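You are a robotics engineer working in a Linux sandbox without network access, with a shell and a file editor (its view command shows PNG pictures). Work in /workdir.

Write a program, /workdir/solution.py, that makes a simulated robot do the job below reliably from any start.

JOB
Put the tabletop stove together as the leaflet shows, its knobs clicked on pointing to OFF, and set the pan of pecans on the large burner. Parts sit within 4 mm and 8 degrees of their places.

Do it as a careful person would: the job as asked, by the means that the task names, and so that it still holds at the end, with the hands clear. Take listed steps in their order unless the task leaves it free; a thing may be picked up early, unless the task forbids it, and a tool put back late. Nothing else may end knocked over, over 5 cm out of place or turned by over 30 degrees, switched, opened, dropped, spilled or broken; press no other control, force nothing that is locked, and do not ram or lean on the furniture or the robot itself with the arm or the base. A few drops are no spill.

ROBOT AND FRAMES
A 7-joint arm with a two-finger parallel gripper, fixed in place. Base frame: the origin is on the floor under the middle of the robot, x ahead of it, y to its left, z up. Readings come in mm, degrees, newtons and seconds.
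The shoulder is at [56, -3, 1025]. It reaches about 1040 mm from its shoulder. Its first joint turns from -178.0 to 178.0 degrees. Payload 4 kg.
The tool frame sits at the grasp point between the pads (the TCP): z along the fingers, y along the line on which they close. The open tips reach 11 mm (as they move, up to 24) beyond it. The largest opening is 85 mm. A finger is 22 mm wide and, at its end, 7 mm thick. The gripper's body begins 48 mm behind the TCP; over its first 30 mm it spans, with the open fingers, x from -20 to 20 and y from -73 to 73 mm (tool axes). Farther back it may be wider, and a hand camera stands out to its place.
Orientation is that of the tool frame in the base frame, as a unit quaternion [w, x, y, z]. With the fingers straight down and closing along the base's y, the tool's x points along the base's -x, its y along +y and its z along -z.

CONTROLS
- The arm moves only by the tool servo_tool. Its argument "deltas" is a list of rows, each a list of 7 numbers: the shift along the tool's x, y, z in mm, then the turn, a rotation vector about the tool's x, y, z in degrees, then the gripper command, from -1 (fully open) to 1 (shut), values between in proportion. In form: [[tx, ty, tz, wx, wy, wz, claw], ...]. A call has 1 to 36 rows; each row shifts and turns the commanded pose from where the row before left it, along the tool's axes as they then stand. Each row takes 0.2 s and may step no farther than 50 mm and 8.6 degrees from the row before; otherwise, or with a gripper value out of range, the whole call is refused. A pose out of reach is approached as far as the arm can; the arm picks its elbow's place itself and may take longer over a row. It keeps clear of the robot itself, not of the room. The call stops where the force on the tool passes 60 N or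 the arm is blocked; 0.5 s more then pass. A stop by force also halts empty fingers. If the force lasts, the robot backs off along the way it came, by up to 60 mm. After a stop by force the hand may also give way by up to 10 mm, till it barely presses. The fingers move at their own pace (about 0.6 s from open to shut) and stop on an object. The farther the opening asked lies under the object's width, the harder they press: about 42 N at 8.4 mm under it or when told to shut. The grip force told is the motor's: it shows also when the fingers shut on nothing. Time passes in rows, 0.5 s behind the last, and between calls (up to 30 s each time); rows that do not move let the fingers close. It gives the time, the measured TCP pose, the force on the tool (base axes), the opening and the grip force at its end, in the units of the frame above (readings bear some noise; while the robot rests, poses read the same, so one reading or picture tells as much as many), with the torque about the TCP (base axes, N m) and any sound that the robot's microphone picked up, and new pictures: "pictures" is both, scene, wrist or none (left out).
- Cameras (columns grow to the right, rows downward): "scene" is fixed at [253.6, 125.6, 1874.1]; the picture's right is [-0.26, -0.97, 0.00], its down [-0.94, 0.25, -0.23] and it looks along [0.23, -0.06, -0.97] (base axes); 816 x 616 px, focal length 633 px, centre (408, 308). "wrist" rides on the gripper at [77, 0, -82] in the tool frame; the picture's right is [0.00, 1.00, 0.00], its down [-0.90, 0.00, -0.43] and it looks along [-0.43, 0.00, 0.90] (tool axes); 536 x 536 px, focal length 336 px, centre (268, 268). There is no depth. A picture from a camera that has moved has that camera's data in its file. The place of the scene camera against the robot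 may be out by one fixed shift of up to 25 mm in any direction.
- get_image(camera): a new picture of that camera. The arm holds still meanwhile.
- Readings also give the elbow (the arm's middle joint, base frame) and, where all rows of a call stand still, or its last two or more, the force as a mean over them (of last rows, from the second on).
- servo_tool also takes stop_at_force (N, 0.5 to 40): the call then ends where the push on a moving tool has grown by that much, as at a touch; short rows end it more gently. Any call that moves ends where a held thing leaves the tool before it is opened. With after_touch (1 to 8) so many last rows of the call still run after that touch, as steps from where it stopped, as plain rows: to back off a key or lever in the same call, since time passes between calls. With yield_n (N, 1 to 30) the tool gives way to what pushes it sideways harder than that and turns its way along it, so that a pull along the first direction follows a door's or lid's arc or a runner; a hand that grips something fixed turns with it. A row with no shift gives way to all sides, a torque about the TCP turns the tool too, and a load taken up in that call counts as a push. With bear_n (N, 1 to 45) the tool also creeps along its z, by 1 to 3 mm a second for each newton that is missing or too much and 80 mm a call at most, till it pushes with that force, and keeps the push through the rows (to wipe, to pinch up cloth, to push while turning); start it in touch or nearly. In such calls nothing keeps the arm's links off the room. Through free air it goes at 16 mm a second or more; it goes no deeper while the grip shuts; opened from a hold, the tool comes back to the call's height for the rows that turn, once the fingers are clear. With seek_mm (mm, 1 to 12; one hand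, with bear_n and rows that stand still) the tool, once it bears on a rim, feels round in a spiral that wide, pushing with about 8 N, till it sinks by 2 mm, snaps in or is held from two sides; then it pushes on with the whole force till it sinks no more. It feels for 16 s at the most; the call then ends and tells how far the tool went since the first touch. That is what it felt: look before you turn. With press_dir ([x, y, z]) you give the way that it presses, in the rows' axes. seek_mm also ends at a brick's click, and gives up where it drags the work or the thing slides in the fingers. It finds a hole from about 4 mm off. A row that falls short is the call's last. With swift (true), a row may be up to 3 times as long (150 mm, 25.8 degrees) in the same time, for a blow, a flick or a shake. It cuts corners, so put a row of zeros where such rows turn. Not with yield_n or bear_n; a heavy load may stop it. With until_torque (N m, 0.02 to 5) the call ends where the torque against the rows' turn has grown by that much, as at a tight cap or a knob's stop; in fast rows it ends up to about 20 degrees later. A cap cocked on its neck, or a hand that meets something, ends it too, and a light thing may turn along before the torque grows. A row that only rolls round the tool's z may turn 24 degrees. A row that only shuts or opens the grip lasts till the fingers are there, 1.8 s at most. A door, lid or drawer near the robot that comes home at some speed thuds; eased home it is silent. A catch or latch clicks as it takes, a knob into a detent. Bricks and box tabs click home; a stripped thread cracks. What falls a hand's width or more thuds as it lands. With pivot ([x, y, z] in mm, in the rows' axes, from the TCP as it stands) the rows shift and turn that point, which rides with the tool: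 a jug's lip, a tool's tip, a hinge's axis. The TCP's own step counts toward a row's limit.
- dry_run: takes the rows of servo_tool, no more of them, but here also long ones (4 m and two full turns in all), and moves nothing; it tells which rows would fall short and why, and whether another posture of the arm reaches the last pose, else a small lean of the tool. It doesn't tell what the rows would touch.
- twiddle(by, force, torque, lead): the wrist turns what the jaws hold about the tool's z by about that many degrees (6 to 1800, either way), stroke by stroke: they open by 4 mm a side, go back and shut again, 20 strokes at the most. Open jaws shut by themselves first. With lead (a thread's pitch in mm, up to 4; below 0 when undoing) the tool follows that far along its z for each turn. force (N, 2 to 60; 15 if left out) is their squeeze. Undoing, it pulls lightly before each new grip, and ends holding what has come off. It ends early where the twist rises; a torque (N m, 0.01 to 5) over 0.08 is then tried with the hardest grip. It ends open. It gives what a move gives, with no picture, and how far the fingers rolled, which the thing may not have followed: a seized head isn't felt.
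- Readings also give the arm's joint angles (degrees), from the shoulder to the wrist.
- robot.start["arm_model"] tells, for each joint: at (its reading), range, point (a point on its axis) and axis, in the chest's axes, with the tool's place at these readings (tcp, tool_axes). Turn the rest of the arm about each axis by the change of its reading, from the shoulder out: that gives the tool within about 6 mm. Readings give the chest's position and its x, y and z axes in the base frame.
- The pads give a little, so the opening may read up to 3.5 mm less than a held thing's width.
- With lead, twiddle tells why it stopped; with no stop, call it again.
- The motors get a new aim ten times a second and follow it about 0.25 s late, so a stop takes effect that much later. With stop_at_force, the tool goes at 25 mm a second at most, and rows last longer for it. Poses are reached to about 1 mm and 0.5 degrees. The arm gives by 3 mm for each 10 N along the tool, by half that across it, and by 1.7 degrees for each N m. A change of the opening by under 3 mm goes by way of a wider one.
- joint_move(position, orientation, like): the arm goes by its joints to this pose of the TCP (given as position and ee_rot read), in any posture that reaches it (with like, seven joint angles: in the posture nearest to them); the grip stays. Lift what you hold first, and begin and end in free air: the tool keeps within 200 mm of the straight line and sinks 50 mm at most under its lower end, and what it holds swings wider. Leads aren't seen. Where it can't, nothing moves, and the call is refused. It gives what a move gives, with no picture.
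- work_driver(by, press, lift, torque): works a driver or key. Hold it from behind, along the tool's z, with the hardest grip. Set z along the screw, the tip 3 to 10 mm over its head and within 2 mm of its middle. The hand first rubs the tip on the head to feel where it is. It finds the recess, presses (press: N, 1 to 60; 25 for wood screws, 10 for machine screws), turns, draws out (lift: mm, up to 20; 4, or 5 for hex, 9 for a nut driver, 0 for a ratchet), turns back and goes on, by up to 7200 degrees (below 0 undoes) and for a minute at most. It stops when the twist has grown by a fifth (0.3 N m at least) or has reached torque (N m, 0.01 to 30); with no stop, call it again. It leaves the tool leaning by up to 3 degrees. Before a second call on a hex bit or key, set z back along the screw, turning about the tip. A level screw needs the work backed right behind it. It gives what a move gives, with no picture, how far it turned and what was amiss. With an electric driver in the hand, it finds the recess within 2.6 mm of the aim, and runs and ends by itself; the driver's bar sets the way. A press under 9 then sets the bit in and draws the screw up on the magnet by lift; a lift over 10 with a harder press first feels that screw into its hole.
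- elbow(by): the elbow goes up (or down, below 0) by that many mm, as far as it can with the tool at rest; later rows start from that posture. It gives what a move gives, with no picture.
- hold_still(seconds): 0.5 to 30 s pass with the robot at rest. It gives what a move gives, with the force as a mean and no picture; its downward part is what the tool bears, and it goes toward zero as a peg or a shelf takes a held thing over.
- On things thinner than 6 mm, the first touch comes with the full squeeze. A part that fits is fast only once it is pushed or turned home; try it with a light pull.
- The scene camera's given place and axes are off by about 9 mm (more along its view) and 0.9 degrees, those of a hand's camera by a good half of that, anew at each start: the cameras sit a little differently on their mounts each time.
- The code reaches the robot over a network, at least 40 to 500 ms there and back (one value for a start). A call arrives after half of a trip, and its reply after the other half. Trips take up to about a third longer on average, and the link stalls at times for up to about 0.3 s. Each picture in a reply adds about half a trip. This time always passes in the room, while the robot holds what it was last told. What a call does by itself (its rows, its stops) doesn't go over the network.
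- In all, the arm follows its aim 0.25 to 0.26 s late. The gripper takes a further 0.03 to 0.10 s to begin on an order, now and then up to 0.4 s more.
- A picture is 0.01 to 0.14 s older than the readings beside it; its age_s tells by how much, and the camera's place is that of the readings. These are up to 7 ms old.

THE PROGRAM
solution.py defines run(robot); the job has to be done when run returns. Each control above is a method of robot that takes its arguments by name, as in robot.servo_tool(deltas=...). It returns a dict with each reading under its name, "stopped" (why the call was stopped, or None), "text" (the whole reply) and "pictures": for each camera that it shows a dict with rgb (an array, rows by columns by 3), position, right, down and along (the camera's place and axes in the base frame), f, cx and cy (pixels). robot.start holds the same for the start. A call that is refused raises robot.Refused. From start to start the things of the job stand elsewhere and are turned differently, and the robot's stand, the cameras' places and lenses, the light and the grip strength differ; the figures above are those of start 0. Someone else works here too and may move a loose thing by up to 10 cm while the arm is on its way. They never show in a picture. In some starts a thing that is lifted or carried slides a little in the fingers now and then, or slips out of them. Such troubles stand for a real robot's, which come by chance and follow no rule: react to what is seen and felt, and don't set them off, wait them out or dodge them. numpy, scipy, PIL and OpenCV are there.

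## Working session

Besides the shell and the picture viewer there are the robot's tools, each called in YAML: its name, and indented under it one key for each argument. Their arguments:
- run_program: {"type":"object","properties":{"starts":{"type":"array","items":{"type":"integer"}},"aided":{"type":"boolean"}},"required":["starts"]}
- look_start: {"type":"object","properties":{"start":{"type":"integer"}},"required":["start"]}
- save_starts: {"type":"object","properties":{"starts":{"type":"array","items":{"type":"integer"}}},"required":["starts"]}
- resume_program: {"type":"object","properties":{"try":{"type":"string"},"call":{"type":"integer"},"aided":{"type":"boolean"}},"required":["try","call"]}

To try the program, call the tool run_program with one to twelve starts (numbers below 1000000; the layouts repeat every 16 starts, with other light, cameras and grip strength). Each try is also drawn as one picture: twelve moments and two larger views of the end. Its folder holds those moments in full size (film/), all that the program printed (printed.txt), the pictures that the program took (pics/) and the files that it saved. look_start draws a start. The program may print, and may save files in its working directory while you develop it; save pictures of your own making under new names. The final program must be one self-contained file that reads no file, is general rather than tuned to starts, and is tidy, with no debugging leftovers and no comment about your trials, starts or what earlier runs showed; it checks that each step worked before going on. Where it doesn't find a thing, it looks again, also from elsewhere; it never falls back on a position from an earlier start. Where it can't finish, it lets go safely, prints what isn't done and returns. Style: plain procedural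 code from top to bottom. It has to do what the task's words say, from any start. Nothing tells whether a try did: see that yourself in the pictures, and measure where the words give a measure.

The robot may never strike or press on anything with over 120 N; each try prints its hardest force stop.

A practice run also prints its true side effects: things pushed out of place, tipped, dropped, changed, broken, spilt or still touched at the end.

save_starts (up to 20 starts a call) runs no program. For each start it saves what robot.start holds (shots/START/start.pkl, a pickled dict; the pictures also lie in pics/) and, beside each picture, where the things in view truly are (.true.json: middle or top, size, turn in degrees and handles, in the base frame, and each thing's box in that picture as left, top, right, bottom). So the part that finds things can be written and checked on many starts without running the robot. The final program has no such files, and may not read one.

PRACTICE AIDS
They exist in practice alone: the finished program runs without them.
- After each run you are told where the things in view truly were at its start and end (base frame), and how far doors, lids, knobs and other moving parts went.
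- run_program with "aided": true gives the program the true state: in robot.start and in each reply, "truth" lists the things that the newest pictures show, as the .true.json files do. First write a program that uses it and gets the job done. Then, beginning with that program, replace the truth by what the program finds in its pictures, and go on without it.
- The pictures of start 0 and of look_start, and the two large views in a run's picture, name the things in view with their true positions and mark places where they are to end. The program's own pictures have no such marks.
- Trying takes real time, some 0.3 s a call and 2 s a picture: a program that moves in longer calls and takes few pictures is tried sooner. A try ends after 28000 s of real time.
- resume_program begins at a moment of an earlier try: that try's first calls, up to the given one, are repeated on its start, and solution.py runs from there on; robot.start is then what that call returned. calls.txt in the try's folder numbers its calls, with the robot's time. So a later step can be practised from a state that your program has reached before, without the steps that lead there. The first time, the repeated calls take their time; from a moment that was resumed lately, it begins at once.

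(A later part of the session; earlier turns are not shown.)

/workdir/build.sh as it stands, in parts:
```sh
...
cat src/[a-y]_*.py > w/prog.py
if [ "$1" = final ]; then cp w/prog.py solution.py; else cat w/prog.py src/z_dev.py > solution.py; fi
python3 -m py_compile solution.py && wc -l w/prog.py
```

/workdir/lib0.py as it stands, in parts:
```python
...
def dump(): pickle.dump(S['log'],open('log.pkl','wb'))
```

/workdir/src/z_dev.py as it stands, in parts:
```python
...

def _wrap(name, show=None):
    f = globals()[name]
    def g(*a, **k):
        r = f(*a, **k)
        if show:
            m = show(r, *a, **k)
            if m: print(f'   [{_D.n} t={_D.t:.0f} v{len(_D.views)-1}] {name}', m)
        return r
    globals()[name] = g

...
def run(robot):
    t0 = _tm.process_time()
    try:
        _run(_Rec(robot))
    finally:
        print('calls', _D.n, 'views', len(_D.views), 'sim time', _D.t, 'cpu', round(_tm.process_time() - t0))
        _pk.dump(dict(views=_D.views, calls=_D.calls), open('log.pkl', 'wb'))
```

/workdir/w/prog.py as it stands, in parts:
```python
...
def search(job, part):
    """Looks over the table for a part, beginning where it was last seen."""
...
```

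run_program:
  starts: [1,2,3,4,5,6,7,8]
  aided: true

```text
start 1: the program ran to its end; ended at 592 s after 235 calls; force stops 0; side effects: none; picture: runs/010_start1/film.png
truly, at the start (base frame, mm): tabletop stove middle [513.0, -67.0, 787.0], turned -89.0 degrees; large burner base middle [521.0, 201.0, 753.0], turned -101.0 degrees; large flame ring middle [503.0, 400.0, 749.0], turned 149.0 degrees; large burner cap middle [436.0, 306.0, 747.0], turned -100.0 degrees; burner grate middle [726.0, 252.0, 769.0], turned -78.0 degrees; small burner base middle [448.0, -347.0, 753.0], turned -92.0 degrees; small flame ring middle [403.0, -517.0, 749.0], turned 147.0 degrees; small burner cap middle [538.0, -342.0, 747.0], turned -81.0 degrees; burner grate middle [560.0, -510.0, 769.0], turned 30.0 degrees; pecan pan middle [789.0, -164.0, 781.0], turned -90.0 degrees; stove knob middle [432.0, 219.0, 752.0], turned -172.0 degrees; stove knob middle [611.0, -348.0, 752.0], turned -112.0 degrees
truly, at the end (base frame, mm): tabletop stove middle [513.0, -67.0, 787.0], turned -89.0 degrees; burner grate middle [554.0, -166.0, 835.0], turned -179.0 degrees; small burner base middle [555.0, -167.0, 819.0], turned -89.0 degrees; small flame ring middle [555.0, -166.0, 835.0], turned 165.0 degrees; small burner cap middle [554.0, -167.0, 845.0], turned -50.0 degrees; burner grate middle [552.0, 34.0, 835.0], turned 1.0 degrees; pecan pan middle [581.0, 84.0, 905.0], turned 61.0 degrees; stove knob middle [415.0, 31.0, 821.0], turned -89.0 degrees; stove knob middle [417.0, -169.0, 821.0], turned -90.0 degrees
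6 v42] plan_grasp grate [720.7 249.8 739.5] h12.0 l0.0 pick [80.5  0.   0. ] room 86 strain 2 | place [13.4 -0.   0. ] room 27 strain 0
   [160 t=433 v44] measure_held True slide [-1.   0.5 -5.8 -0.3  2.  -0.2] op 49.1
   [164 t=437 v45] measure_held True slide [-0.8  0.8 -5.6 -0.2  2.  -0.2] op 49.1
   [166 t=442 v45] lower 0.2 off [-0.7 -0.4  0.2  0.  -0.1 -0.1] 
   [169 t=446 v46] sits_at True [-0.9 -0.4 -0.4 -0.  -0.  -0. ] sure True
   [172 t=454 v47] plan_grasp knob [431.5 218.4 739.5] h-81.2 l0.0 pick [-121.6   -0.     0. ] room 26 strain 4 | place [-14.5  -0.    0. ] room 16 strain 0
   [181 t=477 v49] measure_held True slide [-0.1 -1.1  0.3 -0.4 -0.6 -1.3] op 37.9
   [183 t=484] ! stopped in row 18: the force on the tool changed by as much as was asked; the commanded pose now lies on the row's line, as far along as the tool got snap [415.4, 31.2, 835.5] 37.9 [-1.2, 0.1, 0.6]
   [183 t=484 v49] lower -0.4 off [ 0.  -0.8 -0.4 -0.3 -0.3 -0.1] snap
   [186 t=488 v50] sits_at True [-0.1 -0.8  0.6 -0.4  0.  -0.4] sure True
   [192 t=502 v52] search knob [ 610.9 -349.2  739.5] h-0.0 l0.0
   [195 t=508 v53] plan_grasp knob [ 611.1 -349.   739.5] h-23.6 l0.0 pick [-21.2   0.   -0. ] room 25 strain 1 | place [-4.1 -0.   0. ] room 16 strain 0
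   [206 t=531 v55] measure_held True slide [-2.2  0.6 -1.4 -0.9 -1.   3. ] op 38.0
   [208 t=537] ! stopped in row 19: the force on the tool changed by as much as was asked; the commanded pose now lies on the row's line, as far along as the tool got snap [419.3, -169.7, 835.5] 38.0 [0.8, 1.3, -0.5]
   [208 t=537 v55] lower -2.0 off [-0.4  0.4 -2.  -0.1  0.1  0.1] snap
   [211 t=541 v56] sits_at True [ 0.4 -0.5  0.4 -0.2 -0.1 -1. ] sure True
   [213 t=546 v57] plan_grasp pan [ 788.6 -106.9  739.5] h-90.1 l0.0 pick [-113.9    0.     5.5] room 28 strain 3 | place [33.4  0.   5.5] room 100 strain 1
   [221 t=570 v59] measure_held True slide [-3.4 -4.7  2.6 -1.7  1.5  0.2] op 5.9
   [223 t=572 v60] measure_held True slide [-3.2 -5.2  2.8 -1.7  1.6  0.2] op 5.9
   [225 t=576 v60] lower 6.3 off [ 1.  -1.   6.3  0.4 -0.5 -0.1] 
   [227 t=578 v61] measure_held True slide [-4.8 -3.3 -2.9 -2.5  2.3  0.2] op 5.9
   [229 t=580 v62] measure_held True slide [-4.8 -3.1 -3.4 -2.4  2.3  0.2] op 5.9
   [231 t=584 v62] lower 0.1 off [ 0.3  0.1  0.1 -0.1  0.1 -0. ] 
   [234 t=589 v63] sits_at True [ 0.2 -0.6  1.2 -0.2 -0.  -0. ] sure True
The stove is together and the pan stands on the large burner.
calls 235 views 64 sim time 591.7 cpu 93

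start 2: the program ran to its end; ended at 600 s after 218 calls; force stops 0; side effects: none; picture: runs/010_start2/film.png
truly, at the start (base frame, mm): tabletop stove middle [422.0, 22.0, 787.0], turned 83.0 degrees; large burner base middle [364.0, 309.0, 753.0], turned -97.0 degrees; large flame ring middle [456.0, 510.0, 749.0], turned -139.0 degrees; large burner cap middle [277.0, 407.0, 747.0], turned 100.0 degrees; burner grate middle [620.0, 377.0, 769.0], turned -16.0 degrees; small burner base middle [405.0, -263.0, 753.0], turned -92.0 degrees; small flame ring middle [355.0, -447.0, 749.0], turned -98.0 degrees; small burner cap middle [424.0, -361.0, 747.0], turned -85.0 degrees; burner grate middle [581.0, -355.0, 769.0], turned -8.0 degrees; pecan pan middle [708.0, -74.0, 781.0], turned -97.0 degrees; stove knob middle [479.0, 427.0, 752.0], turned 48.0 degrees; stove knob middle [292.0, -267.0, 752.0], turned -68.0 degrees
truly, at the end (base frame, mm): tabletop stove middle [422.0, 22.0, 787.0], turned 83.0 degrees; burner grate middle [395.0, 126.0, 835.0], turned -97.0 degrees; small burner base middle [396.0, 126.0, 819.0], turned 85.0 degrees; small flame ring middle [395.0, 126.0, 835.0], turned -31.0 degrees; small burner cap middle [395.0, 126.0, 845.0], turned -18.0 degrees; burner grate middle [370.0, -72.0, 835.0], turned -7.0 degrees; pecan pan middle [338.0, -118.0, 905.0], turned -125.0 degrees; stove knob middle [531.0, 108.0, 821.0], turned 80.0 degrees; stove knob middle [505.0, -90.0, 821.0], turned 83.0 degrees
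 ] room 27 strain 1
   [142 t=421] ! stopped in row 13: the held thing left the tool; the commanded pose is now the measured one thud [606.5, 323.5, 942.3] 0.1 [0.7, -0.3, -0.3]
Again: the grate has slipped out of the fingers.
   [146 t=428 v42] search grate [620.7 361.9 740.3] h69.1 l0.0
   [148 t=433 v43] plan_grasp grate [621.1 362.  740.3] h69.1 l0.0 pick [32.3  0.   0. ] room 100 strain 1 | place [-35.2   0.    0. ] room 100 strain 1
   [157 t=457 v45] measure_held True slide [ 1.   0.3 -0.8  0.2 -0.1  0.1] op 48.9
   [159 t=462 v45] lower 0.4 off [-0.1 -0.2  0.4 -0.3 -0.2  0.2] 
   [162 t=467 v46] sits_at True [-0.5  0.  -0.3 -0.1 -0.   0.1] sure True
   [165 t=475 v47] plan_grasp knob [ 292.7 -266.9  740.3] h22.0 l0.0 pick [-89.1   0.    0. ] room 44 strain 3 | place [23.9  0.   0. ] room 16 strain 1
   [174 t=503 v49] measure_held True slide [-1.8 -0.5  0.4 -0.6  0.5  0.6] op 37.5
   [176 t=510] ! stopped in row 20: the force on the tool changed by as much as was asked; the commanded pose now lies on the row's line, as far along as the tool got snap [504.4, -90.0, 836.8] 37.5 [-0.2, 1.0, 1.0]
   [176 t=510 v49] lower 0.3 off [-0.3 -0.3  0.3 -0.2  0.3 -0. ] snap
   [179 t=514 v50] sits_at True [-0.4 -0.1 -0.  -0.7  1.1 -1.1] sure True
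   [182 t=523 v51] plan_grasp knob [480.  427.  740.3] h136.4 l0.0 pick [-59.1   0.   -0. ] room 100 strain 2 | place [ 9.5  0.  -0. ] room 16 strain 0
   [191 t=545 v53] measure_held True slide [-0.9 -0.2  0.8  0.5  0.8  4.4] op 37.9
   [193 t=547 v54] measure_held True slide [-0.8 -0.1  0.7  0.4  0.7  4.1] op 37.9
   [195 t=554] ! stopped in row 20: the force on the tool changed by as much as was asked; the commanded pose now lies on the row's line, as far along as the tool got snap [531.0, 108.3, 836.2] 37.9 [0.3, 0.7, 0.1]
   [195 t=554 v54] lower -0.0 off [ 0.5 -0.3 -0.   0.2  0.1 -0.2] snap
   [198 t=558 v55] sits_at True [ 0.  -0.3  0.3 -0.2  1.  -2.3] sure True
   [200 t=563 v56] plan_grasp pan [715.8 -16.8 740.3] h-97.1 l0.0 pick [ 3.4 -0.  -5.5] room 29 strain 0 | place [-20.9   0.   -5.5] room 100 strain 1
   [208 t=583 v58] measure_held True slide [-4.7  1.5 -6.  -0.4  3.8  0.1] op 5.3
   [212 t=587 v59] measure_held True slide [-4.9  1.1 -7.6 -0.5  4.4  0.1] op 5.3
   [214 t=592 v59] lower -3.7 off [-0.4 -0.1 -3.7  0.1  0.1  0. ] 
   [217 t=597 v60] sits_at True [-2.3 -0.   0.5  0.1  0.3 -0. ] sure True
The stove is together and the pan stands on the large burner.
calls 218 views 61 sim time 600.2 cpu 102

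start 3: the program ran to its end; ended at 518 s after 196 calls; force stops 0; side effects: none; picture: runs/010_start3/film.png
truly, at the start (base frame, mm): tabletop stove middle [516.0, -132.0, 787.0], turned -90.0 degrees; large burner base middle [437.0, 147.0, 753.0], turned -42.0 degrees; large flame ring middle [508.0, 327.0, 749.0], turned -137.0 degrees; large burner cap middle [406.0, 288.0, 747.0], turned -30.0 degrees; burner grate middle [712.0, 234.0, 769.0], turned 77.0 degrees; small burner base middle [488.0, -397.0, 753.0], turned -79.0 degrees; small flame ring middle [434.0, -543.0, 749.0], turned 115.0 degrees; small burner cap middle [510.0, -487.0, 747.0], turned -103.0 degrees; burner grate middle [684.0, -493.0, 769.0], turned 149.0 degrees; pecan pan middle [838.0, -240.0, 781.0], turned 28.0 degrees; stove knob middle [567.0, 131.0, 752.0], turned -170.0 degrees; stove knob middle [404.0, -409.0, 752.0], turned -55.0 degrees
truly, at the end (base frame, mm): tabletop stove middle [516.0, -132.0, 787.0], turned -90.0 degrees; large burner base middle [556.0, -31.0, 819.0], turned -91.0 degrees; burner grate middle [556.0, -30.0, 835.0], turned 0.0 degrees; small burner base middle [556.0, -231.0, 819.0], turned -90.0 degrees; small flame ring middle [555.0, -232.0, 835.0], turned 159.0 degrees; small burner cap middle [555.0, -232.0, 845.0], turned -88.0 degrees; burner grate middle [556.0, -232.0, 835.0], turned -180.0 degrees; pecan pan middle [587.0, 17.0, 905.0], turned 58.0 degrees; stove knob middle [419.0, -32.0, 821.0], turned -87.0 degrees; stove knob middle [419.0, -232.0, 821.0], turned -91.0 degrees
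311 v32] plan_grasp grate [711.7 234.8 740.7] h77.1 l0.0 pick [54.6  0.   0. ] room 100 strain 2 | place [-2.8  0.   0. ] room 100 strain 0
   [120 t=336 v34] measure_held True slide [-2.8  0.6 -0.5 -0.  -0.1 -0.1] op 48.8
   [122 t=341 v34] lower -0.2 off [-0.4  1.  -0.2 -0.   0.1 -0.2] 
   [125 t=345 v35] sits_at True [ 0.   1.3 -0.1  0.1 -0.1 -0.1] sure True
   [127 t=351 v36] plan_grasp grate [ 683.2 -492.   740.7] h58.5 l0.0 pick [ 2.9 20.   0. ] room 80 strain 10 | place [19.8 20.   0. ] room 28 strain 7
   [136 t=376 v38] measure_held True slide [ 1.5  0.2 -0.1  0.2 -0.3  0.1] op 48.8
   [138 t=381 v38] lower 0.2 off [-1.  -0.   0.2  0.1  0.3  0.1] 
   [141 t=386 v39] sits_at True [-0.8  0.  -0.4  0.1 -0.   0.1] sure True
   [144 t=394 v40] plan_grasp knob [565.6 131.9 740.7] h-76.8 l0.0 pick [ 48.3 -10.    0. ] room 24 strain 4 | place [144.5 -10.   -0. ] room 16 strain 11
   [155 t=420 v42] measure_held True slide [-0.8  1.2 -1.4 -0.2 -0.3 -5.7] op 37.4
   [157 t=422 v43] measure_held True slide [-0.5  1.1 -1.3 -0.3 -0.2 -6. ] op 37.4
   [159 t=429] ! stopped in row 19: the force on the tool changed by as much as was asked; the commanded pose now lies on the row's line, as far along as the tool got snap [415.9, -29.8, 840.0] 37.4 [1.8, -3.0, 0.2]
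   [159 t=429 v43] lower -0.2 off [ 0.3 -0.4 -0.2 -0.4 -0.3 -0.4] snap
   [162 t=433 v44] sits_at True [ 0.3 -0.2 -0.6  1.2  0.6  3.9] sure True
   [166 t=444 v45] plan_grasp knob [ 403.9 -408.   740.7] h34.2 l0.0 pick [-65.9   0.    0. ] room 35 strain 2 | place [-117.2   -0.     0. ] room 16 strain 4
   [175 t=466 v47] measure_held True slide [-0.1  1.  -0.   0.4 -0.2  1.6] op 37.9
   [177 t=473] ! stopped in row 19: the force on the tool changed by as much as was asked; the commanded pose now lies on the row's line, as far along as the tool got snap [418.5, -231.4, 837.1] 37.9 [-0.3, 0.5, 0.5]
   [177 t=473 v47] lower -0.2 off [ 0.3 -0.1 -0.2 -0.   0.   0. ] snap
   [180 t=477 v48] sits_at True [ 0.5 -0.  -1.2  0.  -0.2 -0.2] sure True
   [182 t=484 v49] plan_grasp pan [ 786.3 -265.5  740.7] h27.7 l0.0 pick [76.6 -0.  -5.5] room 24 strain 7 | place [94.1  0.  -5.5] room 100 strain 3
   [190 t=505 v51] measure_held True slide [-2.9  4.1 -1.9  2.7  1.1 -0.2] op 5.7
   [192 t=510 v51] lower 2.2 off [ 0.6 -1.   2.2 -0.3 -0.5 -0.2] 
   [195 t=514 v52] sits_at True [ 0.3 -0.9  0.6  0.2 -0.1  0. ] sure True
The stove is together and the pan stands on the large burner.
calls 196 views 53 sim time 517.6 cpu 78

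start 4: the program ran to its end; ended at 582 s after 197 calls; force stops 0; side effects: none; picture: runs/010_start4/film.png
truly, at the start (base frame, mm): tabletop stove middle [427.0, -123.0, 787.0], turned -86.0 degrees; large burner base middle [723.0, -128.0, 753.0], turned 66.0 degrees; large flame ring middle [390.0, 139.0, 749.0], turned -113.0 degrees; large burner cap middle [355.0, 247.0, 747.0], turned -75.0 degrees; burner grate middle [543.0, 298.0, 769.0], turned -2.0 degrees; small burner base middle [349.0, -621.0, 753.0], turned 117.0 degrees; small flame ring middle [472.0, -573.0, 749.0], turned 20.0 degrees; small burner cap middle [373.0, -379.0, 747.0], turned 49.0 degrees; burner grate middle [522.0, -433.0, 769.0], turned -90.0 degrees; pecan pan middle [701.0, -339.0, 781.0], turned -95.0 degrees; stove knob middle [298.0, 131.0, 752.0], turned -105.0 degrees; stove knob middle [343.0, -454.0, 752.0], turned 173.0 degrees
truly, at the end (base frame, mm): tabletop stove middle [427.0, -123.0, 787.0], turned -86.0 degrees; large burner base middle [461.0, -21.0, 819.0], turned -86.0 degrees; large flame ring middle [460.0, -22.0, 835.0], turned 163.0 degrees; burner grate middle [460.0, -20.0, 835.0], turned 4.0 degrees; small burner base middle [474.0, -221.0, 819.0], turned -86.0 degrees; small flame ring middle [473.0, -221.0, 835.0], turned 98.0 degrees; small burner cap middle [473.0, -221.0, 845.0], turned 112.0 degrees; burner grate middle [473.0, -221.0, 835.0], turned 4.0 degrees; pecan pan middle [488.0, 29.0, 905.0], turned 62.0 degrees; stove knob middle [324.0, -30.0, 821.0], turned -87.0 degrees; stove knob middle [337.0, -229.0, 821.0], turned -84.0 degrees
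. ] room 100 strain 1 | place [-1.  0. -0.] room 100 strain 0
   [121 t=381 v34] measure_held True slide [-1.2 -0.6  1.3  0.  -0.4 -0.2] op 48.7
   [123 t=387 v34] lower 1.4 off [-0.8  0.3  1.4 -0.2  0.1 -0.1] 
   [126 t=392 v35] sits_at True [-0.1  1.   0.1 -0.1 -0.  -0.1] sure True
   [128 t=399 v36] plan_grasp grate [ 522.7 -433.5  739.3] h0.3 l0.0 pick [-42.9   0.   -0. ] room 98 strain 1 | place [37.1  0.  -0. ] room 100 strain 1
   [137 t=426 v38] measure_held True slide [-0.4  0.1 -0.1 -0.   0.1  0.2] op 48.8
   [139 t=432 v38] lower 0.3 off [-0.1  0.5  0.3 -0.2 -0.1 -0. ] 
   [142 t=437 v39] sits_at True [-0.   0.4 -0.   0.1  0.   0. ] sure True
   [145 t=446 v40] plan_grasp knob [298.4 130.9 739.3] h-17.1 l0.0 pick [-95.8   0.   -0. ] room 23 strain 42 | place [-39.7   0.   -0. ] room 10 strain 4
   [154 t=472 v42] measure_held True slide [ 0.1 -0.   0.2 -1.2  0.   1.9] op 37.4
   [156 t=479] ! stopped in row 17: the force on the tool changed by as much as was asked; the commanded pose now lies on the row's line, as far along as the tool got snap [324.8, -30.6, 835.8] 37.4 [0.2, 1.0, 0.8]
   [156 t=479 v42] lower 0.1 off [ 0.3  0.1  0.1 -0.4  0.1 -0.2] snap
   [159 t=484 v43] sits_at True [ 0.  -0.   0.3  0.3  0.   0.7] sure True
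   [162 t=493 v44] plan_grasp knob [ 343.5 -454.3  739.3] h-95.2 l0.0 pick [-7.1 -0.   0. ] room 80 strain 0 | place [73.4 -0.  -0. ] room 16 strain 2
   [170 t=516 v46] measure_held True slide [-0.  -0.9  0.4 -0.8 -0.4 -4.4] op 38.1
   [172 t=518 v47] measure_held True slide [ 0.  -0.7  0.2 -0.9 -0.4 -4.3] op 38.1
   [174 t=526] ! stopped in row 18: the force on the tool changed by as much as was asked; the commanded pose now lies on the row's line, as far along as the tool got snap [337.4, -229.4, 835.3] 38.1 [-0.4, 0.9, 0.2]
   [174 t=526 v47] lower -0.4 off [-0.1  0.1 -0.4 -0.5 -0.2  0.2] snap
   [177 t=531 v48] sits_at True [ 0.1  0.2  0.3 -0.2 -0.6  1.7] sure True
   [179 t=537 v49] plan_grasp pan [ 707.4 -282.2  739.3] h-95.4 l0.0 pick [-37.4  -0.    5.5] room 23 strain 1 | place [95.8 -0.   5.5] room 100 strain 3
   [187 t=561 v51] measure_held True slide [ 4.3 -1.6 -8.4 -2.3 -2.3 -0.3] op 5.2
   [191 t=567 v52] measure_held True slide [ 4.8 -3.  -7.9 -3.1 -2.6 -0.3] op 5.2
   [193 t=573 v52] lower -2.5 off [ 0.9  0.6 -2.5  0.4 -0.2 -0.1] 
   [196 t=578 v53] sits_at True [ 0.3 -0.3  1.4 -0.  -0.6 -0.1] sure True
The stove is together and the pan stands on the large burner.
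calls 197 views 54 sim time 581.5 cpu 75

start 5: the program ran to its end; ended at 630 s after 225 calls; force stops 0; side effects: none; picture: runs/010_start5/film.png
truly, at the start (base frame, mm): tabletop stove middle [464.0, -125.0, 787.0], turned -89.0 degrees; large burner base middle [464.0, 145.0, 753.0], turned 81.0 degrees; large flame ring middle [371.0, 295.0, 749.0], turned 178.0 degrees; large burner cap middle [475.0, 298.0, 747.0], turned -41.0 degrees; burner grate middle [647.0, 240.0, 769.0], turned 69.0 degrees; small burner base middle [424.0, -418.0, 753.0], turned -82.0 degrees; small flame ring middle [439.0, -511.0, 749.0], turned 43.0 degrees; small burner cap middle [538.0, -473.0, 747.0], turned -135.0 degrees; burner grate middle [714.0, -483.0, 769.0], turned -79.0 degrees; pecan pan middle [787.0, -176.0, 781.0], turned 17.0 degrees; stove knob middle [377.0, 130.0, 752.0], turned -93.0 degrees; stove knob middle [344.0, -560.0, 752.0], turned 172.0 degrees; stove leaflet middle [878.0, 185.0, 873.0], turned -90.0 degrees
truly, at the end (base frame, mm): tabletop stove middle [464.0, -125.0, 787.0], turned -89.0 degrees; large burner base middle [504.0, -25.0, 819.0], turned -87.0 degrees; large flame ring middle [503.0, -25.0, 835.0], turned 134.0 degrees; burner grate middle [504.0, -24.0, 835.0], turned 0.0 degrees; small burner base middle [505.0, -225.0, 819.0], turned -90.0 degrees; small flame ring middle [504.0, -225.0, 835.0], turned 88.0 degrees; small burner cap middle [504.0, -225.0, 845.0], turned -120.0 degrees; burner grate middle [505.0, -226.0, 835.0], turned 1.0 degrees; pecan pan middle [533.0, 25.0, 905.0], turned 58.0 degrees; stove knob middle [366.0, -26.0, 821.0], turned -88.0 degrees; stove knob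 middle [368.0, -226.0, 821.0], turned -89.0 degrees
commanded pose is now the measured one None [659.9, -486.5, 923.6] 0.0 [0.6, 0.0, 0.4]
Again: the grate has slipped out of the fingers.
   [149 t=444 v42] search grate [ 683.1 -479.3  740.5] h28.9 l0.0
   [151 t=450 v43] plan_grasp grate [ 682.9 -479.   740.5] h28.9 l0.0 pick [-20.  20.   0.] room 100 strain 7 | place [32.9 20.  -0. ] room 100 strain 7
   [160 t=476 v45] measure_held True slide [-3.6 -2.3 -3.7 -0.5  2.7 -0.7] op 49.2
   [164 t=481 v46] measure_held True slide [-3.9 -2.4 -3.9 -0.5  2.9 -0.8] op 49.2
   [166 t=487 v46] lower -0.0 off [-1.3 -1.1 -0.  -0.1 -0.1  0. ] 
   [169 t=492 v47] sits_at True [-1.2 -0.9 -0.5  0.1 -0.1  0. ] sure True
   [172 t=501 v48] plan_grasp knob [377.1 129.4 740.5] h-3.6 l0.0 pick [ 93.6 -10.   -0. ] room 17 strain 6 | place [124.6 -10.    0. ] room 12 strain 7
   [182 t=527 v50] measure_held True slide [-0.2  1.6  0.5  0.7 -1.2 -1. ] op 37.8
   [184 t=534] ! stopped in row 18: the force on the tool changed by as much as was asked; the commanded pose now lies on the row's line, as far along as the tool got snap [365.3, -24.3, 837.8] 37.8 [1.9, -3.6, 1.2]
   [184 t=534 v50] lower -0.3 off [-0.1 -0.2 -0.3 -0.1 -0.8  0. ] snap
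   [187 t=539 v51] sits_at True [-0.1 -0.2 -0.3  0.9 -0.6  2. ] sure True
   [190 t=550 v52] plan_grasp knob [ 344.3 -560.9  740.5] h-100.2 l0.0 pick [-7.1  0.  -0. ] room 100 strain 0 | place [66.6 -0.  -0. ] room 16 strain 2
   [198 t=571 v54] measure_held True slide [-0.5 -1.6  0.5  0.1 -0.1  5.5] op 37.9
   [200 t=574 v55] measure_held True slide [-0.5 -1.6  0.5  0.1 -0.1  5.5] op 37.9
   [202 t=581] ! stopped in row 18: the force on the tool changed by as much as was asked; the commanded pose now lies on the row's line, as far along as the tool got snap [369.3, -225.2, 836.5] 37.9 [0.3, -0.7, 0.8]
   [202 t=581 v55] lower -0.1 off [ 0.6 -0.6 -0.1 -0.  -0.2  0.2] snap
   [205 t=585 v56] sits_at True [ 0.6 -0.4  0.2  0.8 -0.5  2. ] sure True
   [207 t=591 v57] plan_grasp pan [ 731.8 -193.7  740.5] h16.8 l0.0 pick [-22.   -0.    5.5] room 37 strain 2 | place [12.2  0.   5.5] room 100 strain 0
   [215 t=611 v59] measure_held True slide [-4.9 -5.  -4.8 -1.   4.5 -0.2] op 5.7
   [219 t=616 v60] measure_held True slide [-5.2 -4.7 -5.2 -1.   4.6 -0.2] op 5.7
   [221 t=622 v60] lower 0.7 off [ 0.6  0.7  0.7  0.3  0.  -0.1] 
   [224 t=626 v61] sits_at True [ 0.4 -0.3  0.4 -0.3  0.2 -0. ] sure True
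The stove is together and the pan stands on the large burner.
calls 225 views 62 sim time 630.0 cpu 90

start 6: the program ran to its end; ended at 555 s after 210 calls; force stops 0; side effects: none; picture: runs/010_start6/film.png
truly, at the start (base frame, mm): tabletop stove middle [486.0, -115.0, 787.0], turned -90.0 degrees; large burner base middle [443.0, 156.0, 753.0], turned -95.0 degrees; large flame ring middle [446.0, 340.0, 749.0], turned 125.0 degrees; large burner cap middle [423.0, 244.0, 747.0], turned -99.0 degrees; burner grate middle [607.0, 215.0, 769.0], turned -173.0 degrees; small burner base middle [472.0, -447.0, 753.0], turned -70.0 degrees; small flame ring middle [482.0, -550.0, 749.0], turned 76.0 degrees; small burner cap middle [348.0, -432.0, 747.0], turned -69.0 degrees; burner grate middle [642.0, -570.0, 769.0], turned 76.0 degrees; pecan pan middle [792.0, -197.0, 781.0], turned -1.0 degrees; stove knob middle [333.0, 192.0, 752.0], turned -1.0 degrees; stove knob middle [366.0, -593.0, 752.0], turned 69.0 degrees
truly, at the end (base frame, mm): tabletop stove middle [486.0, -115.0, 787.0], turned -90.0 degrees; burner grate middle [527.0, -15.0, 835.0], turned 180.0 degrees; small burner base middle [527.0, -216.0, 819.0], turned -90.0 degrees; small flame ring middle [527.0, -215.0, 835.0], turned 121.0 degrees; small burner cap middle [527.0, -216.0, 845.0], turned -39.0 degrees; burner grate middle [527.0, -215.0, 835.0], turned 90.0 degrees; pecan pan middle [553.0, 36.0, 905.0], turned 60.0 degrees; stove knob middle [389.0, -16.0, 821.0], turned -90.0 degrees; stove knob middle [390.0, -216.0, 821.0], turned -89.0 degrees
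-0. ] room 100 strain 0
   [128 t=358 v37] measure_held True slide [-1.   0.6 -0.3  0.2 -0.1  0.3] op 48.7
   [130 t=364 v37] lower 0.7 off [ 0.5  0.2  0.7  0.3 -0.  -0.2] 
   [133 t=368 v38] sits_at True [ 0.3  0.   0.1  0.1  0.2 -0.3] sure True
   [135 t=374 v39] plan_grasp grate [ 640.5 -569.7  740.7] h76.2 l0.0 pick [27.6 30.   0. ] room 100 strain 10 | place [19.5 30.  -0. ] room 24 strain 10
   [144 t=400 v41] measure_held True slide [ 0.7  0.9 -1.4 -0.2 -0.3 -0.1] op 48.6
   [146 t=405 v41] lower -0.1 off [-0.4 -0.5 -0.1 -0.4  0.4 -0.1] 
   [149 t=409 v42] sits_at True [-0.3 -0.2 -0.5  0.2  0.  -0.1] sure True
   [152 t=418 v43] plan_grasp knob [332.  192.  740.7] h88.2 l0.0 pick [43. -0. -0.] room 72 strain 1 | place [-7.3  0.  -0. ] room 16 strain 0
   [160 t=438 v45] measure_held True slide [-1.3  0.6 -1.   0.1 -0.2  2.1] op 37.1
   [162 t=444] ! stopped in row 18: the force on the tool changed by as much as was asked; the commanded pose now lies on the row's line, as far along as the tool got snap [389.1, -15.6, 837.8] 37.1 [-2.6, -0.7, 0.2]
   [162 t=444 v45] lower -0.5 off [-0.7  0.  -0.5  0.1  0.1  0.1] snap
   [165 t=448 v46] sits_at True [-0.2 -0.3  0.9  0.   0.1 -0.1] sure True
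   [169 t=459 v48] search knob [ 365.5 -591.9  740.7] h0.0 l0.0
   [173 t=469 v50] search knob [ 365.1 -592.3  740.7] h0.0 l0.0
   [175 t=473 v51] plan_grasp knob [ 365.3 -592.6  740.7] h158.3 l0.0 pick [-119.    0.   -0.] room 100 strain 4 | place [53.3 -0.  -0. ] room 16 strain 2
   [184 t=502 v53] measure_held True slide [-0.5  0.1  0.4 -0.1  0.   0. ] op 37.7
   [186 t=508] ! stopped in row 19: the force on the tool changed by as much as was asked; the commanded pose now lies on the row's line, as far along as the tool got snap [389.6, -215.5, 837.2] 37.7 [-0.1, -0.4, 0.3]
   [186 t=508 v53] lower 0.3 off [ 0.3 -0.5  0.3 -0.3 -0.1  0.1] snap
   [189 t=512 v54] sits_at True [ 0.3 -0.5  0.1  0.1 -0.7  1.4] sure True
   [191 t=518 v55] plan_grasp pan [ 733.3 -195.8  740.7] h-1.3 l0.0 pick [24.9 -0.  -5.5] room 64 strain 1 | place [74.7 -0.  -5.5] room 100 strain 2
   [200 t=538 v57] measure_held True slide [-0.4  4.5 -9.   4.3  1.5  0.1] op 5.9
   [204 t=542 v58] measure_held True slide [-0.7  4.7 -8.8  4.3  1.7  0.2] op 5.9
   [206 t=548 v58] lower -4.5 off [-0.4  0.4 -4.5  0.1  0.1 -0.2] 
   [209 t=552 v59] sits_at True [-0.5  2.1  0.1  0.1  0.2 -0.2] sure True
The stove is together and the pan stands on the large burner.
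calls 210 views 60 sim time 555.1 cpu 87

start 7: the program ran to its end; ended at 504 s after 195 calls; force stops 0; side effects: none; picture: runs/010_start7/film.png
truly, at the start (base frame, mm): tabletop stove middle [469.0, -36.0, 787.0], turned -92.0 degrees; large burner base middle [447.0, 246.0, 753.0], turned -2.0 degrees; large flame ring middle [471.0, 419.0, 749.0], turned -139.0 degrees; large burner cap middle [379.0, 367.0, 747.0], turned -102.0 degrees; burner grate middle [640.0, 387.0, 769.0], turned -144.0 degrees; small burner base middle [445.0, -302.0, 753.0], turned -94.0 degrees; small flame ring middle [427.0, -419.0, 749.0], turned -12.0 degrees; small burner cap middle [335.0, -438.0, 747.0], turned -15.0 degrees; burner grate middle [623.0, -420.0, 769.0], turned 172.0 degrees; pecan pan middle [799.0, -128.0, 781.0], turned -47.0 degrees; stove knob middle [346.0, 241.0, 752.0], turned 28.0 degrees; stove knob middle [362.0, -312.0, 752.0], turned 45.0 degrees
truly, at the end (base frame, mm): tabletop stove middle [469.0, -36.0, 787.0], turned -92.0 degrees; large burner base middle [514.0, 62.0, 819.0], turned -92.0 degrees; burner grate middle [514.0, 61.0, 835.0], turned -92.0 degrees; small burner base middle [505.0, -138.0, 819.0], turned -92.0 degrees; small flame ring middle [504.0, -137.0, 835.0], turned 31.0 degrees; small burner cap middle [504.0, -137.0, 845.0], turned 28.0 degrees; burner grate middle [505.0, -138.0, 835.0], turned -92.0 degrees; pecan pan middle [543.0, 111.0, 905.0], turned 59.0 degrees; stove knob middle [376.0, 67.0, 821.0], turned -92.0 degrees; stove knob middle [369.0, -133.0, 821.0], turned -94.0 degrees
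 t=302 v33] plan_grasp grate [640.1 387.6 740. ] h35.5 l0.0 pick [-88.2  -0.   -0. ] room 100 strain 3 | place [-3.4 -0.   0. ] room 90 strain 0
   [120 t=327 v35] measure_held True slide [-0.  -1.2 -0.4 -0.4  0.7 -0.2] op 48.9
   [122 t=332 v35] lower 0.3 off [-0.4 -0.1  0.3 -0.1 -0.2  0.2] 
   [125 t=336 v36] sits_at True [-0.4 -0.6  0.   0.  -0.1  0.1] sure True
   [127 t=342 v37] plan_grasp grate [ 622.5 -419.8  740. ] h81.9 l0.0 pick [-59.1   0.   -0. ] room 100 strain 2 | place [21.1 -0.   0. ] room 100 strain 1
   [136 t=366 v39] measure_held True slide [ 1.1  0.1 -1.1  0.6  0.  -0.2] op 48.7
   [138 t=372 v39] lower -0.0 off [ 0.5 -0.1 -0.  -0.3 -0.2  0.1] 
   [141 t=376 v40] sits_at True [ 0.3 -0.2 -0.4 -0.1 -0.   0.1] sure True
   [144 t=384 v41] plan_grasp knob [345.4 241.3 740. ] h115.9 l0.0 pick [85.7  0.   0. ] room 31 strain 3 | place [-4.5  0.   0. ] room 16 strain 0
   [153 t=408 v43] measure_held True slide [-2.6  0.  -2.4  0.7 -1.7 -2.6] op 37.4
   [155 t=413] ! stopped in row 18: the force on the tool changed by as much as was asked; the commanded pose now lies on the row's line, as far along as the tool got snap [378.0, 67.4, 836.2] 37.4 [-2.6, 0.0, 0.7]
   [155 t=413 v43] lower -2.8 off [-1.5 -1.  -2.8  0.2  0.   0.2] snap
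   [158 t=418 v44] sits_at True [-0.6 -0.3 -0.1  0.4 -0.4  0.7] sure True
   [161 t=425 v45] plan_grasp knob [ 361.  -311.2  740. ] h136.3 l0.0 pick [142.3   0.   -0. ] room 48 strain 8 | place [-19.2  -0.    0. ] room 14 strain 1
   [170 t=452 v47] measure_held True slide [-2.6  2.4 -0.1  0.3 -0.1  0.2] op 37.5
   [172 t=458] ! stopped in row 19: the force on the tool changed by as much as was asked; the commanded pose now lies on the row's line, as far along as the tool got snap [370.4, -134.2, 836.4] 37.5 [-0.1, -0.6, 0.2]
   [172 t=458 v47] lower -0.4 off [-0.  -0.1 -0.4 -0.  -0.1 -0.1] snap
   [175 t=462 v48] sits_at True [-0.  -0.1 -0.2  0.6 -0.1 -0.4] sure True
   [177 t=468 v49] plan_grasp pan [759.3 -85.4 740. ] h-46.9 l0.0 pick [-35.5  -0.    5.5] room 61 strain 1 | place [54.7  0.   5.5] room 100 strain 2
   [185 t=487 v51] measure_held True slide [-0.4 -4.4 -4.2 -4.1  0.7 -0. ] op 7.0
   [189 t=491 v52] measure_held True slide [-0.4 -4.6 -4.4 -4.1  0.6 -0. ] op 7.0
   [191 t=496 v52] lower 0.5 off [-0.2 -0.3  0.5  0.1  0.1 -0. ] 
   [194 t=500 v53] sits_at True [ 0.5 -0.8  1.  -0.5 -0.3 -0. ] sure True
The stove is together and the pan stands on the large burner.
calls 195 views 54 sim time 503.6 cpu 77

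start 8: the program ran to its end; ended at 592 s after 220 calls; force stops 0; side effects: none; picture: runs/010_start8/film.png
truly, at the start (base frame, mm): tabletop stove middle [430.0, 75.0, 787.0], turned -90.0 degrees; large burner base middle [408.0, 412.0, 753.0], turned -2.0 degrees; large flame ring middle [408.0, 528.0, 749.0], turned 17.0 degrees; large burner cap middle [289.0, 475.0, 747.0], turned -171.0 degrees; burner grate middle [555.0, 448.0, 769.0], turned -7.0 degrees; small burner base middle [429.0, -202.0, 753.0], turned -31.0 degrees; small flame ring middle [300.0, -204.0, 749.0], turned 25.0 degrees; small burner cap middle [423.0, -444.0, 747.0], turned 99.0 degrees; burner grate middle [618.0, -362.0, 769.0], turned -102.0 degrees; pecan pan middle [732.0, -25.0, 781.0], turned -13.0 degrees; stove knob middle [298.0, 319.0, 752.0], turned 61.0 degrees; stove knob middle [527.0, -194.0, 752.0], turned 69.0 degrees; stove leaflet middle [827.0, 340.0, 873.0], turned -89.0 degrees
truly, at the end (base frame, mm): tabletop stove middle [430.0, 75.0, 787.0], turned -90.0 degrees; large burner base middle [470.0, 175.0, 819.0], turned -89.0 degrees; large flame ring middle [470.0, 175.0, 835.0], turned 2.0 degrees; burner grate middle [471.0, 174.0, 835.0], turned 0.0 degrees; small burner base middle [471.0, -25.0, 819.0], turned -90.0 degrees; small flame ring middle [471.0, -25.0, 835.0], turned 70.0 degrees; small burner cap middle [471.0, -25.0, 845.0], turned 145.0 degrees; burner grate middle [471.0, -25.0, 835.0], turned -90.0 degrees; pecan pan middle [499.0, 225.0, 905.0], turned 61.0 degrees; stove knob middle [333.0, 175.0, 821.0], turned -93.0 degrees; stove knob middle [333.0, -25.0, 821.0], turned -88.0 degrees
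100 strain 1 | place [-3.9 -0.   0. ] room 26 strain 0
   [134 t=381 v38] measure_held True slide [ 0.   1.  -0.3 -0.3  0.2 -0.1] op 48.8
   [136 t=386 v38] lower 0.2 off [ 0.5 -0.2  0.2 -0.1  0.3  0.1] 
   [139 t=391 v39] sits_at True [ 0.7 -0.1 -0.2 -0.  -0.1  0.1] sure True
   [142 t=399 v40] plan_grasp knob [298.  319.4 739.8] h150.6 l0.0 pick [57.3 -0.   0. ] room 18 strain 2 | place [-72.4  -0.    0. ] room 16 strain 2
   [151 t=424 v42] measure_held True slide [ 1.3 -0.7  0.1  0.9  0.1  3.7] op 38.1
   [153 t=430] ! stopped in row 18: the force on the tool changed by as much as was asked; the commanded pose now lies on the row's line, as far along as the tool got snap [331.8, 176.1, 836.0] 38.1 [0.0, -0.2, -0.7]
   [153 t=430 v42] lower -0.3 off [-0.3  0.5 -0.3  0.3 -0.2 -0.2] snap
   [156 t=435 v43] sits_at True [ 0.   0.9 -0.1  0.6  0.1 -1.7] sure True
   [162 t=449 v45] search knob [ 528.  -193.4  739.8] h-0.0 l0.0
   [165 t=455 v46] plan_grasp knob [ 527.9 -193.1  739.8] h161.8 l0.0 pick [-45.7   0.    0. ] room 25 strain 1 | place [135.5   0.   -0. ] room 10 strain 6
   [177 t=488 v48] measure_held True slide [ 1.8 -1.8  0.5 -0.4 -0.6 -4.5] op 37.7
   [179 t=490 v49] measure_held True slide [ 1.5 -2.   0.5 -0.6 -0.6 -4.6] op 37.7
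   [181 t=496] ! stopped in row 17: the force on the tool changed by as much as was asked; the commanded pose now lies on the row's line, as far along as the tool got snap [332.1, -24.2, 835.6] 37.7 [0.3, -0.3, -0.5]
   [181 t=496 v49] lower -0.3 off [-0.5 -0.4 -0.3 -0.1 -0.2 -0.1] snap
   [184 t=501 v50] sits_at True [-0.4  0.3 -0.1  1.1 -1.2  3.5] sure True
   [186 t=508 v51] plan_grasp pan [675.8 -11.5 739.8] h-12.8 l0.0 pick [-17.8  -0.   -5.5] room 41 strain 1 | place [29.5  0.  -5.5] room 100 strain 1
   [194 t=528 v53] measure_held False slide [-0.1  0.1  0.2  0.  -0.1 -0.1] op 7.0
Again: the pan does not lie right in the fingers.
   [199 t=547 v53] set_aside done
   [202 t=555 v54] plan_grasp pan [510.9 414.9 739.8] h151.7 l0.0 pick [24.8  0.   5.5] room 82 strain 1 | place [-47.   -0.    5.5] room 100 strain 1
   [210 t=575 v56] measure_held True slide [-4.2 -0.6 -2.3 -0.7  3.4  0.1] op 7.1
   [214 t=580 v57] measure_held True slide [-4.4 -1.  -2.6 -0.7  3.4  0.1] op 7.1
   [216 t=584 v57] lower 1.1 off [ 0.5 -1.1  1.1 -0.1 -0.2  0.2] 
   [219 t=589 v58] sits_at True [ 0.2 -0.8  1.  -0.2  0.4  0.2] sure True
The stove is together and the pan stands on the large burner.
calls 220 views 59 sim time 592.0 cpu 82
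```

```bash
cd /workdir && python3 - <<'E'
s=open('src/z_dev.py').read()
s=s.replace("def _wrap(","_log = []\n_print = print\ndef print(*a):\n    _log.append(' '.join(map(str, a)))\n    if not _log[-1].startswith('   '): _print(*a)\n\ndef _wrap(",1)
s=s.replace("        _pk.dump(dict(views","        open('dev.txt', 'w').write('\\n'.join(_log) + '\\n')\n        _pk.dump(dict(views")
open('src/z_dev.py','w').write(s)
E
cat > odd.py <<'E'
import sys,glob,re,os,numpy as np
for d in sorted(glob.glob(f'/workdir/runs/{int(sys.argv[1]):03d}_*')):
    print('==',d.split('/')[-1]); part=''
    for l in open(d+('/dev.txt' if os.path.exists(d+'/dev.txt') else '/printed.txt')):
        l=l.rstrip(); m=re.search(r'plan_grasp (.*?) \[',l)
        if m: part=m.group(1)
        show=not l.startswith('   ') and not l.startswith('The stove') and not l.startswith('calls') or ' search ' in l or (' ! ' in l and 'snap' not in l) or 'False' in l or 'set_aside' in l
        m=re.search(r'slide \[(.*?)\]',l)
        if m and len(sys.argv)>2:
            v=np.array(m.group(1).split(),float); show|=bool(abs(v[:5]).max()>float(sys.argv[2]))
        m=re.search(r'lower (\S+)',l)
        if m: show|=abs(float(m.group(1)))>2.5
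        if show: print(f'{part[:18]:18s}',l.strip()[:170])
E
python3 odd.py 10 4
```

```text
== 010_start1
large flame ring   [55 t=168] ! stopped in row 12: the held thing left the tool; the commanded pose is now the measured one None [500.7, 398.1, 872.4] 0.1 [-1.5, -0.4, -0.2]
large flame ring   Again: the large flame ring has slipped out of the fingers.
large flame ring   [59 t=175 v18] search large flame ring [487.2 426.2 739.5] h-0.0 l0.0
grate              [128 t=349] ! stopped in row 9: the held thing left the tool; the commanded pose is now the measured one None [672.3, 239.0, 894.7] 0.1 [0.0, 0.8, 0.4]
grate              Again: the grate has slipped out of the fingers.
grate              [149 t=401 v41] search grate [721.  249.9 739.5] h12.0 l0.0
grate              [160 t=433 v44] measure_held True slide [-1.   0.5 -5.8 -0.3  2.  -0.2] op 49.1
grate              [164 t=437 v45] measure_held True slide [-0.8  0.8 -5.6 -0.2  2.  -0.2] op 49.1
knob               [192 t=502 v52] search knob [ 610.9 -349.2  739.5] h-0.0 l0.0
pan                [221 t=570 v59] measure_held True slide [-3.4 -4.7  2.6 -1.7  1.5  0.2] op 5.9
pan                [223 t=572 v60] measure_held True slide [-3.2 -5.2  2.8 -1.7  1.6  0.2] op 5.9
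pan                [225 t=576 v60] lower 6.3 off [ 1.  -1.   6.3  0.4 -0.5 -0.1]
pan                [227 t=578 v61] measure_held True slide [-4.8 -3.3 -2.9 -2.5  2.3  0.2] op 5.9
pan                [229 t=580 v62] measure_held True slide [-4.8 -3.1 -3.4 -2.4  2.3  0.2] op 5.9
== 010_start2
                   [24 t=106 v11] search large flame ring [457.2 509.7 740.3] h-0.0 l0.0
grate              [142 t=421] ! stopped in row 13: the held thing left the tool; the commanded pose is now the measured one thud [606.5, 323.5, 942.3] 0.1 [0.7, -0.3, -0.3]
grate              Again: the grate has slipped out of the fingers.
grate              [146 t=428 v42] search grate [620.7 361.9 740.3] h69.1 l0.0
pan                [208 t=583 v58] measure_held True slide [-4.7  1.5 -6.  -0.4  3.8  0.1] op 5.3
pan                [212 t=587 v59] measure_held True slide [-4.9  1.1 -7.6 -0.5  4.4  0.1] op 5.3
pan                [214 t=592 v59] lower -3.7 off [-0.4 -0.1 -3.7  0.1  0.1  0. ]
== 010_start3
pan                [190 t=505 v51] measure_held True slide [-2.9  4.1 -1.9  2.7  1.1 -0.2] op 5.7
== 010_start4
pan                [187 t=561 v51] measure_held True slide [ 4.3 -1.6 -8.4 -2.3 -2.3 -0.3] op 5.2
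pan                [191 t=567 v52] measure_held True slide [ 4.8 -3.  -7.9 -3.1 -2.6 -0.3] op 5.2
== 010_start5
                   [18 t=79 v8] search small flame ring [ 439.7 -512.6  740.5] h0.0 l0.0
grate              Again: the fingers did not close on the grate.
grate              [145 t=438] ! stopped in row 10: the held thing left the tool; the commanded pose is now the measured one None [659.9, -486.5, 923.6] 0.0 [0.6, 0.0, 0.4]
grate              Again: the grate has slipped out of the fingers.
grate              [149 t=444 v42] search grate [ 683.1 -479.3  740.5] h28.9 l0.0
pan                [215 t=611 v59] measure_held True slide [-4.9 -5.  -4.8 -1.   4.5 -0.2] op 5.7
pan                [219 t=616 v60] measure_held True slide [-5.2 -4.7 -5.2 -1.   4.6 -0.2] op 5.7
== 010_start6
large burner base  Again: the fingers met something on the way to the large burner base.
knob               [169 t=459 v48] search knob [ 365.5 -591.9  740.7] h0.0 l0.0
knob               [173 t=469 v50] search knob [ 365.1 -592.3  740.7] h0.0 l0.0
pan                [200 t=538 v57] measure_held True slide [-0.4  4.5 -9.   4.3  1.5  0.1] op 5.9
pan                [204 t=542 v58] measure_held True slide [-0.7  4.7 -8.8  4.3  1.7  0.2] op 5.9
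pan                [206 t=548 v58] lower -4.5 off [-0.4  0.4 -4.5  0.1  0.1 -0.2]
== 010_start7
knob               [155 t=413 v43] lower -2.8 off [-1.5 -1.  -2.8  0.2  0.   0.2] snap
pan                [185 t=487 v51] measure_held True slide [-0.4 -4.4 -4.2 -4.1  0.7 -0. ] op 7.0
pan                [189 t=491 v52] measure_held True slide [-0.4 -4.6 -4.4 -4.1  0.6 -0. ] op 7.0
== 010_start8
knob               [162 t=449 v45] search knob [ 528.  -193.4  739.8] h-0.0 l0.0
pan                [194 t=528 v53] measure_held False slide [-0.1  0.1  0.2  0.  -0.1 -0.1] op 7.0
pan                Again: the pan does not lie right in the fingers.
pan                [199 t=547 v53] set_aside done
pan                [210 t=575 v56] measure_held True slide [-4.2 -0.6 -2.3 -0.7  3.4  0.1] op 7.1
pan                [214 t=580 v57] measure_held True slide [-4.4 -1.  -2.6 -0.7  3.4  0.1] op 7.1
```

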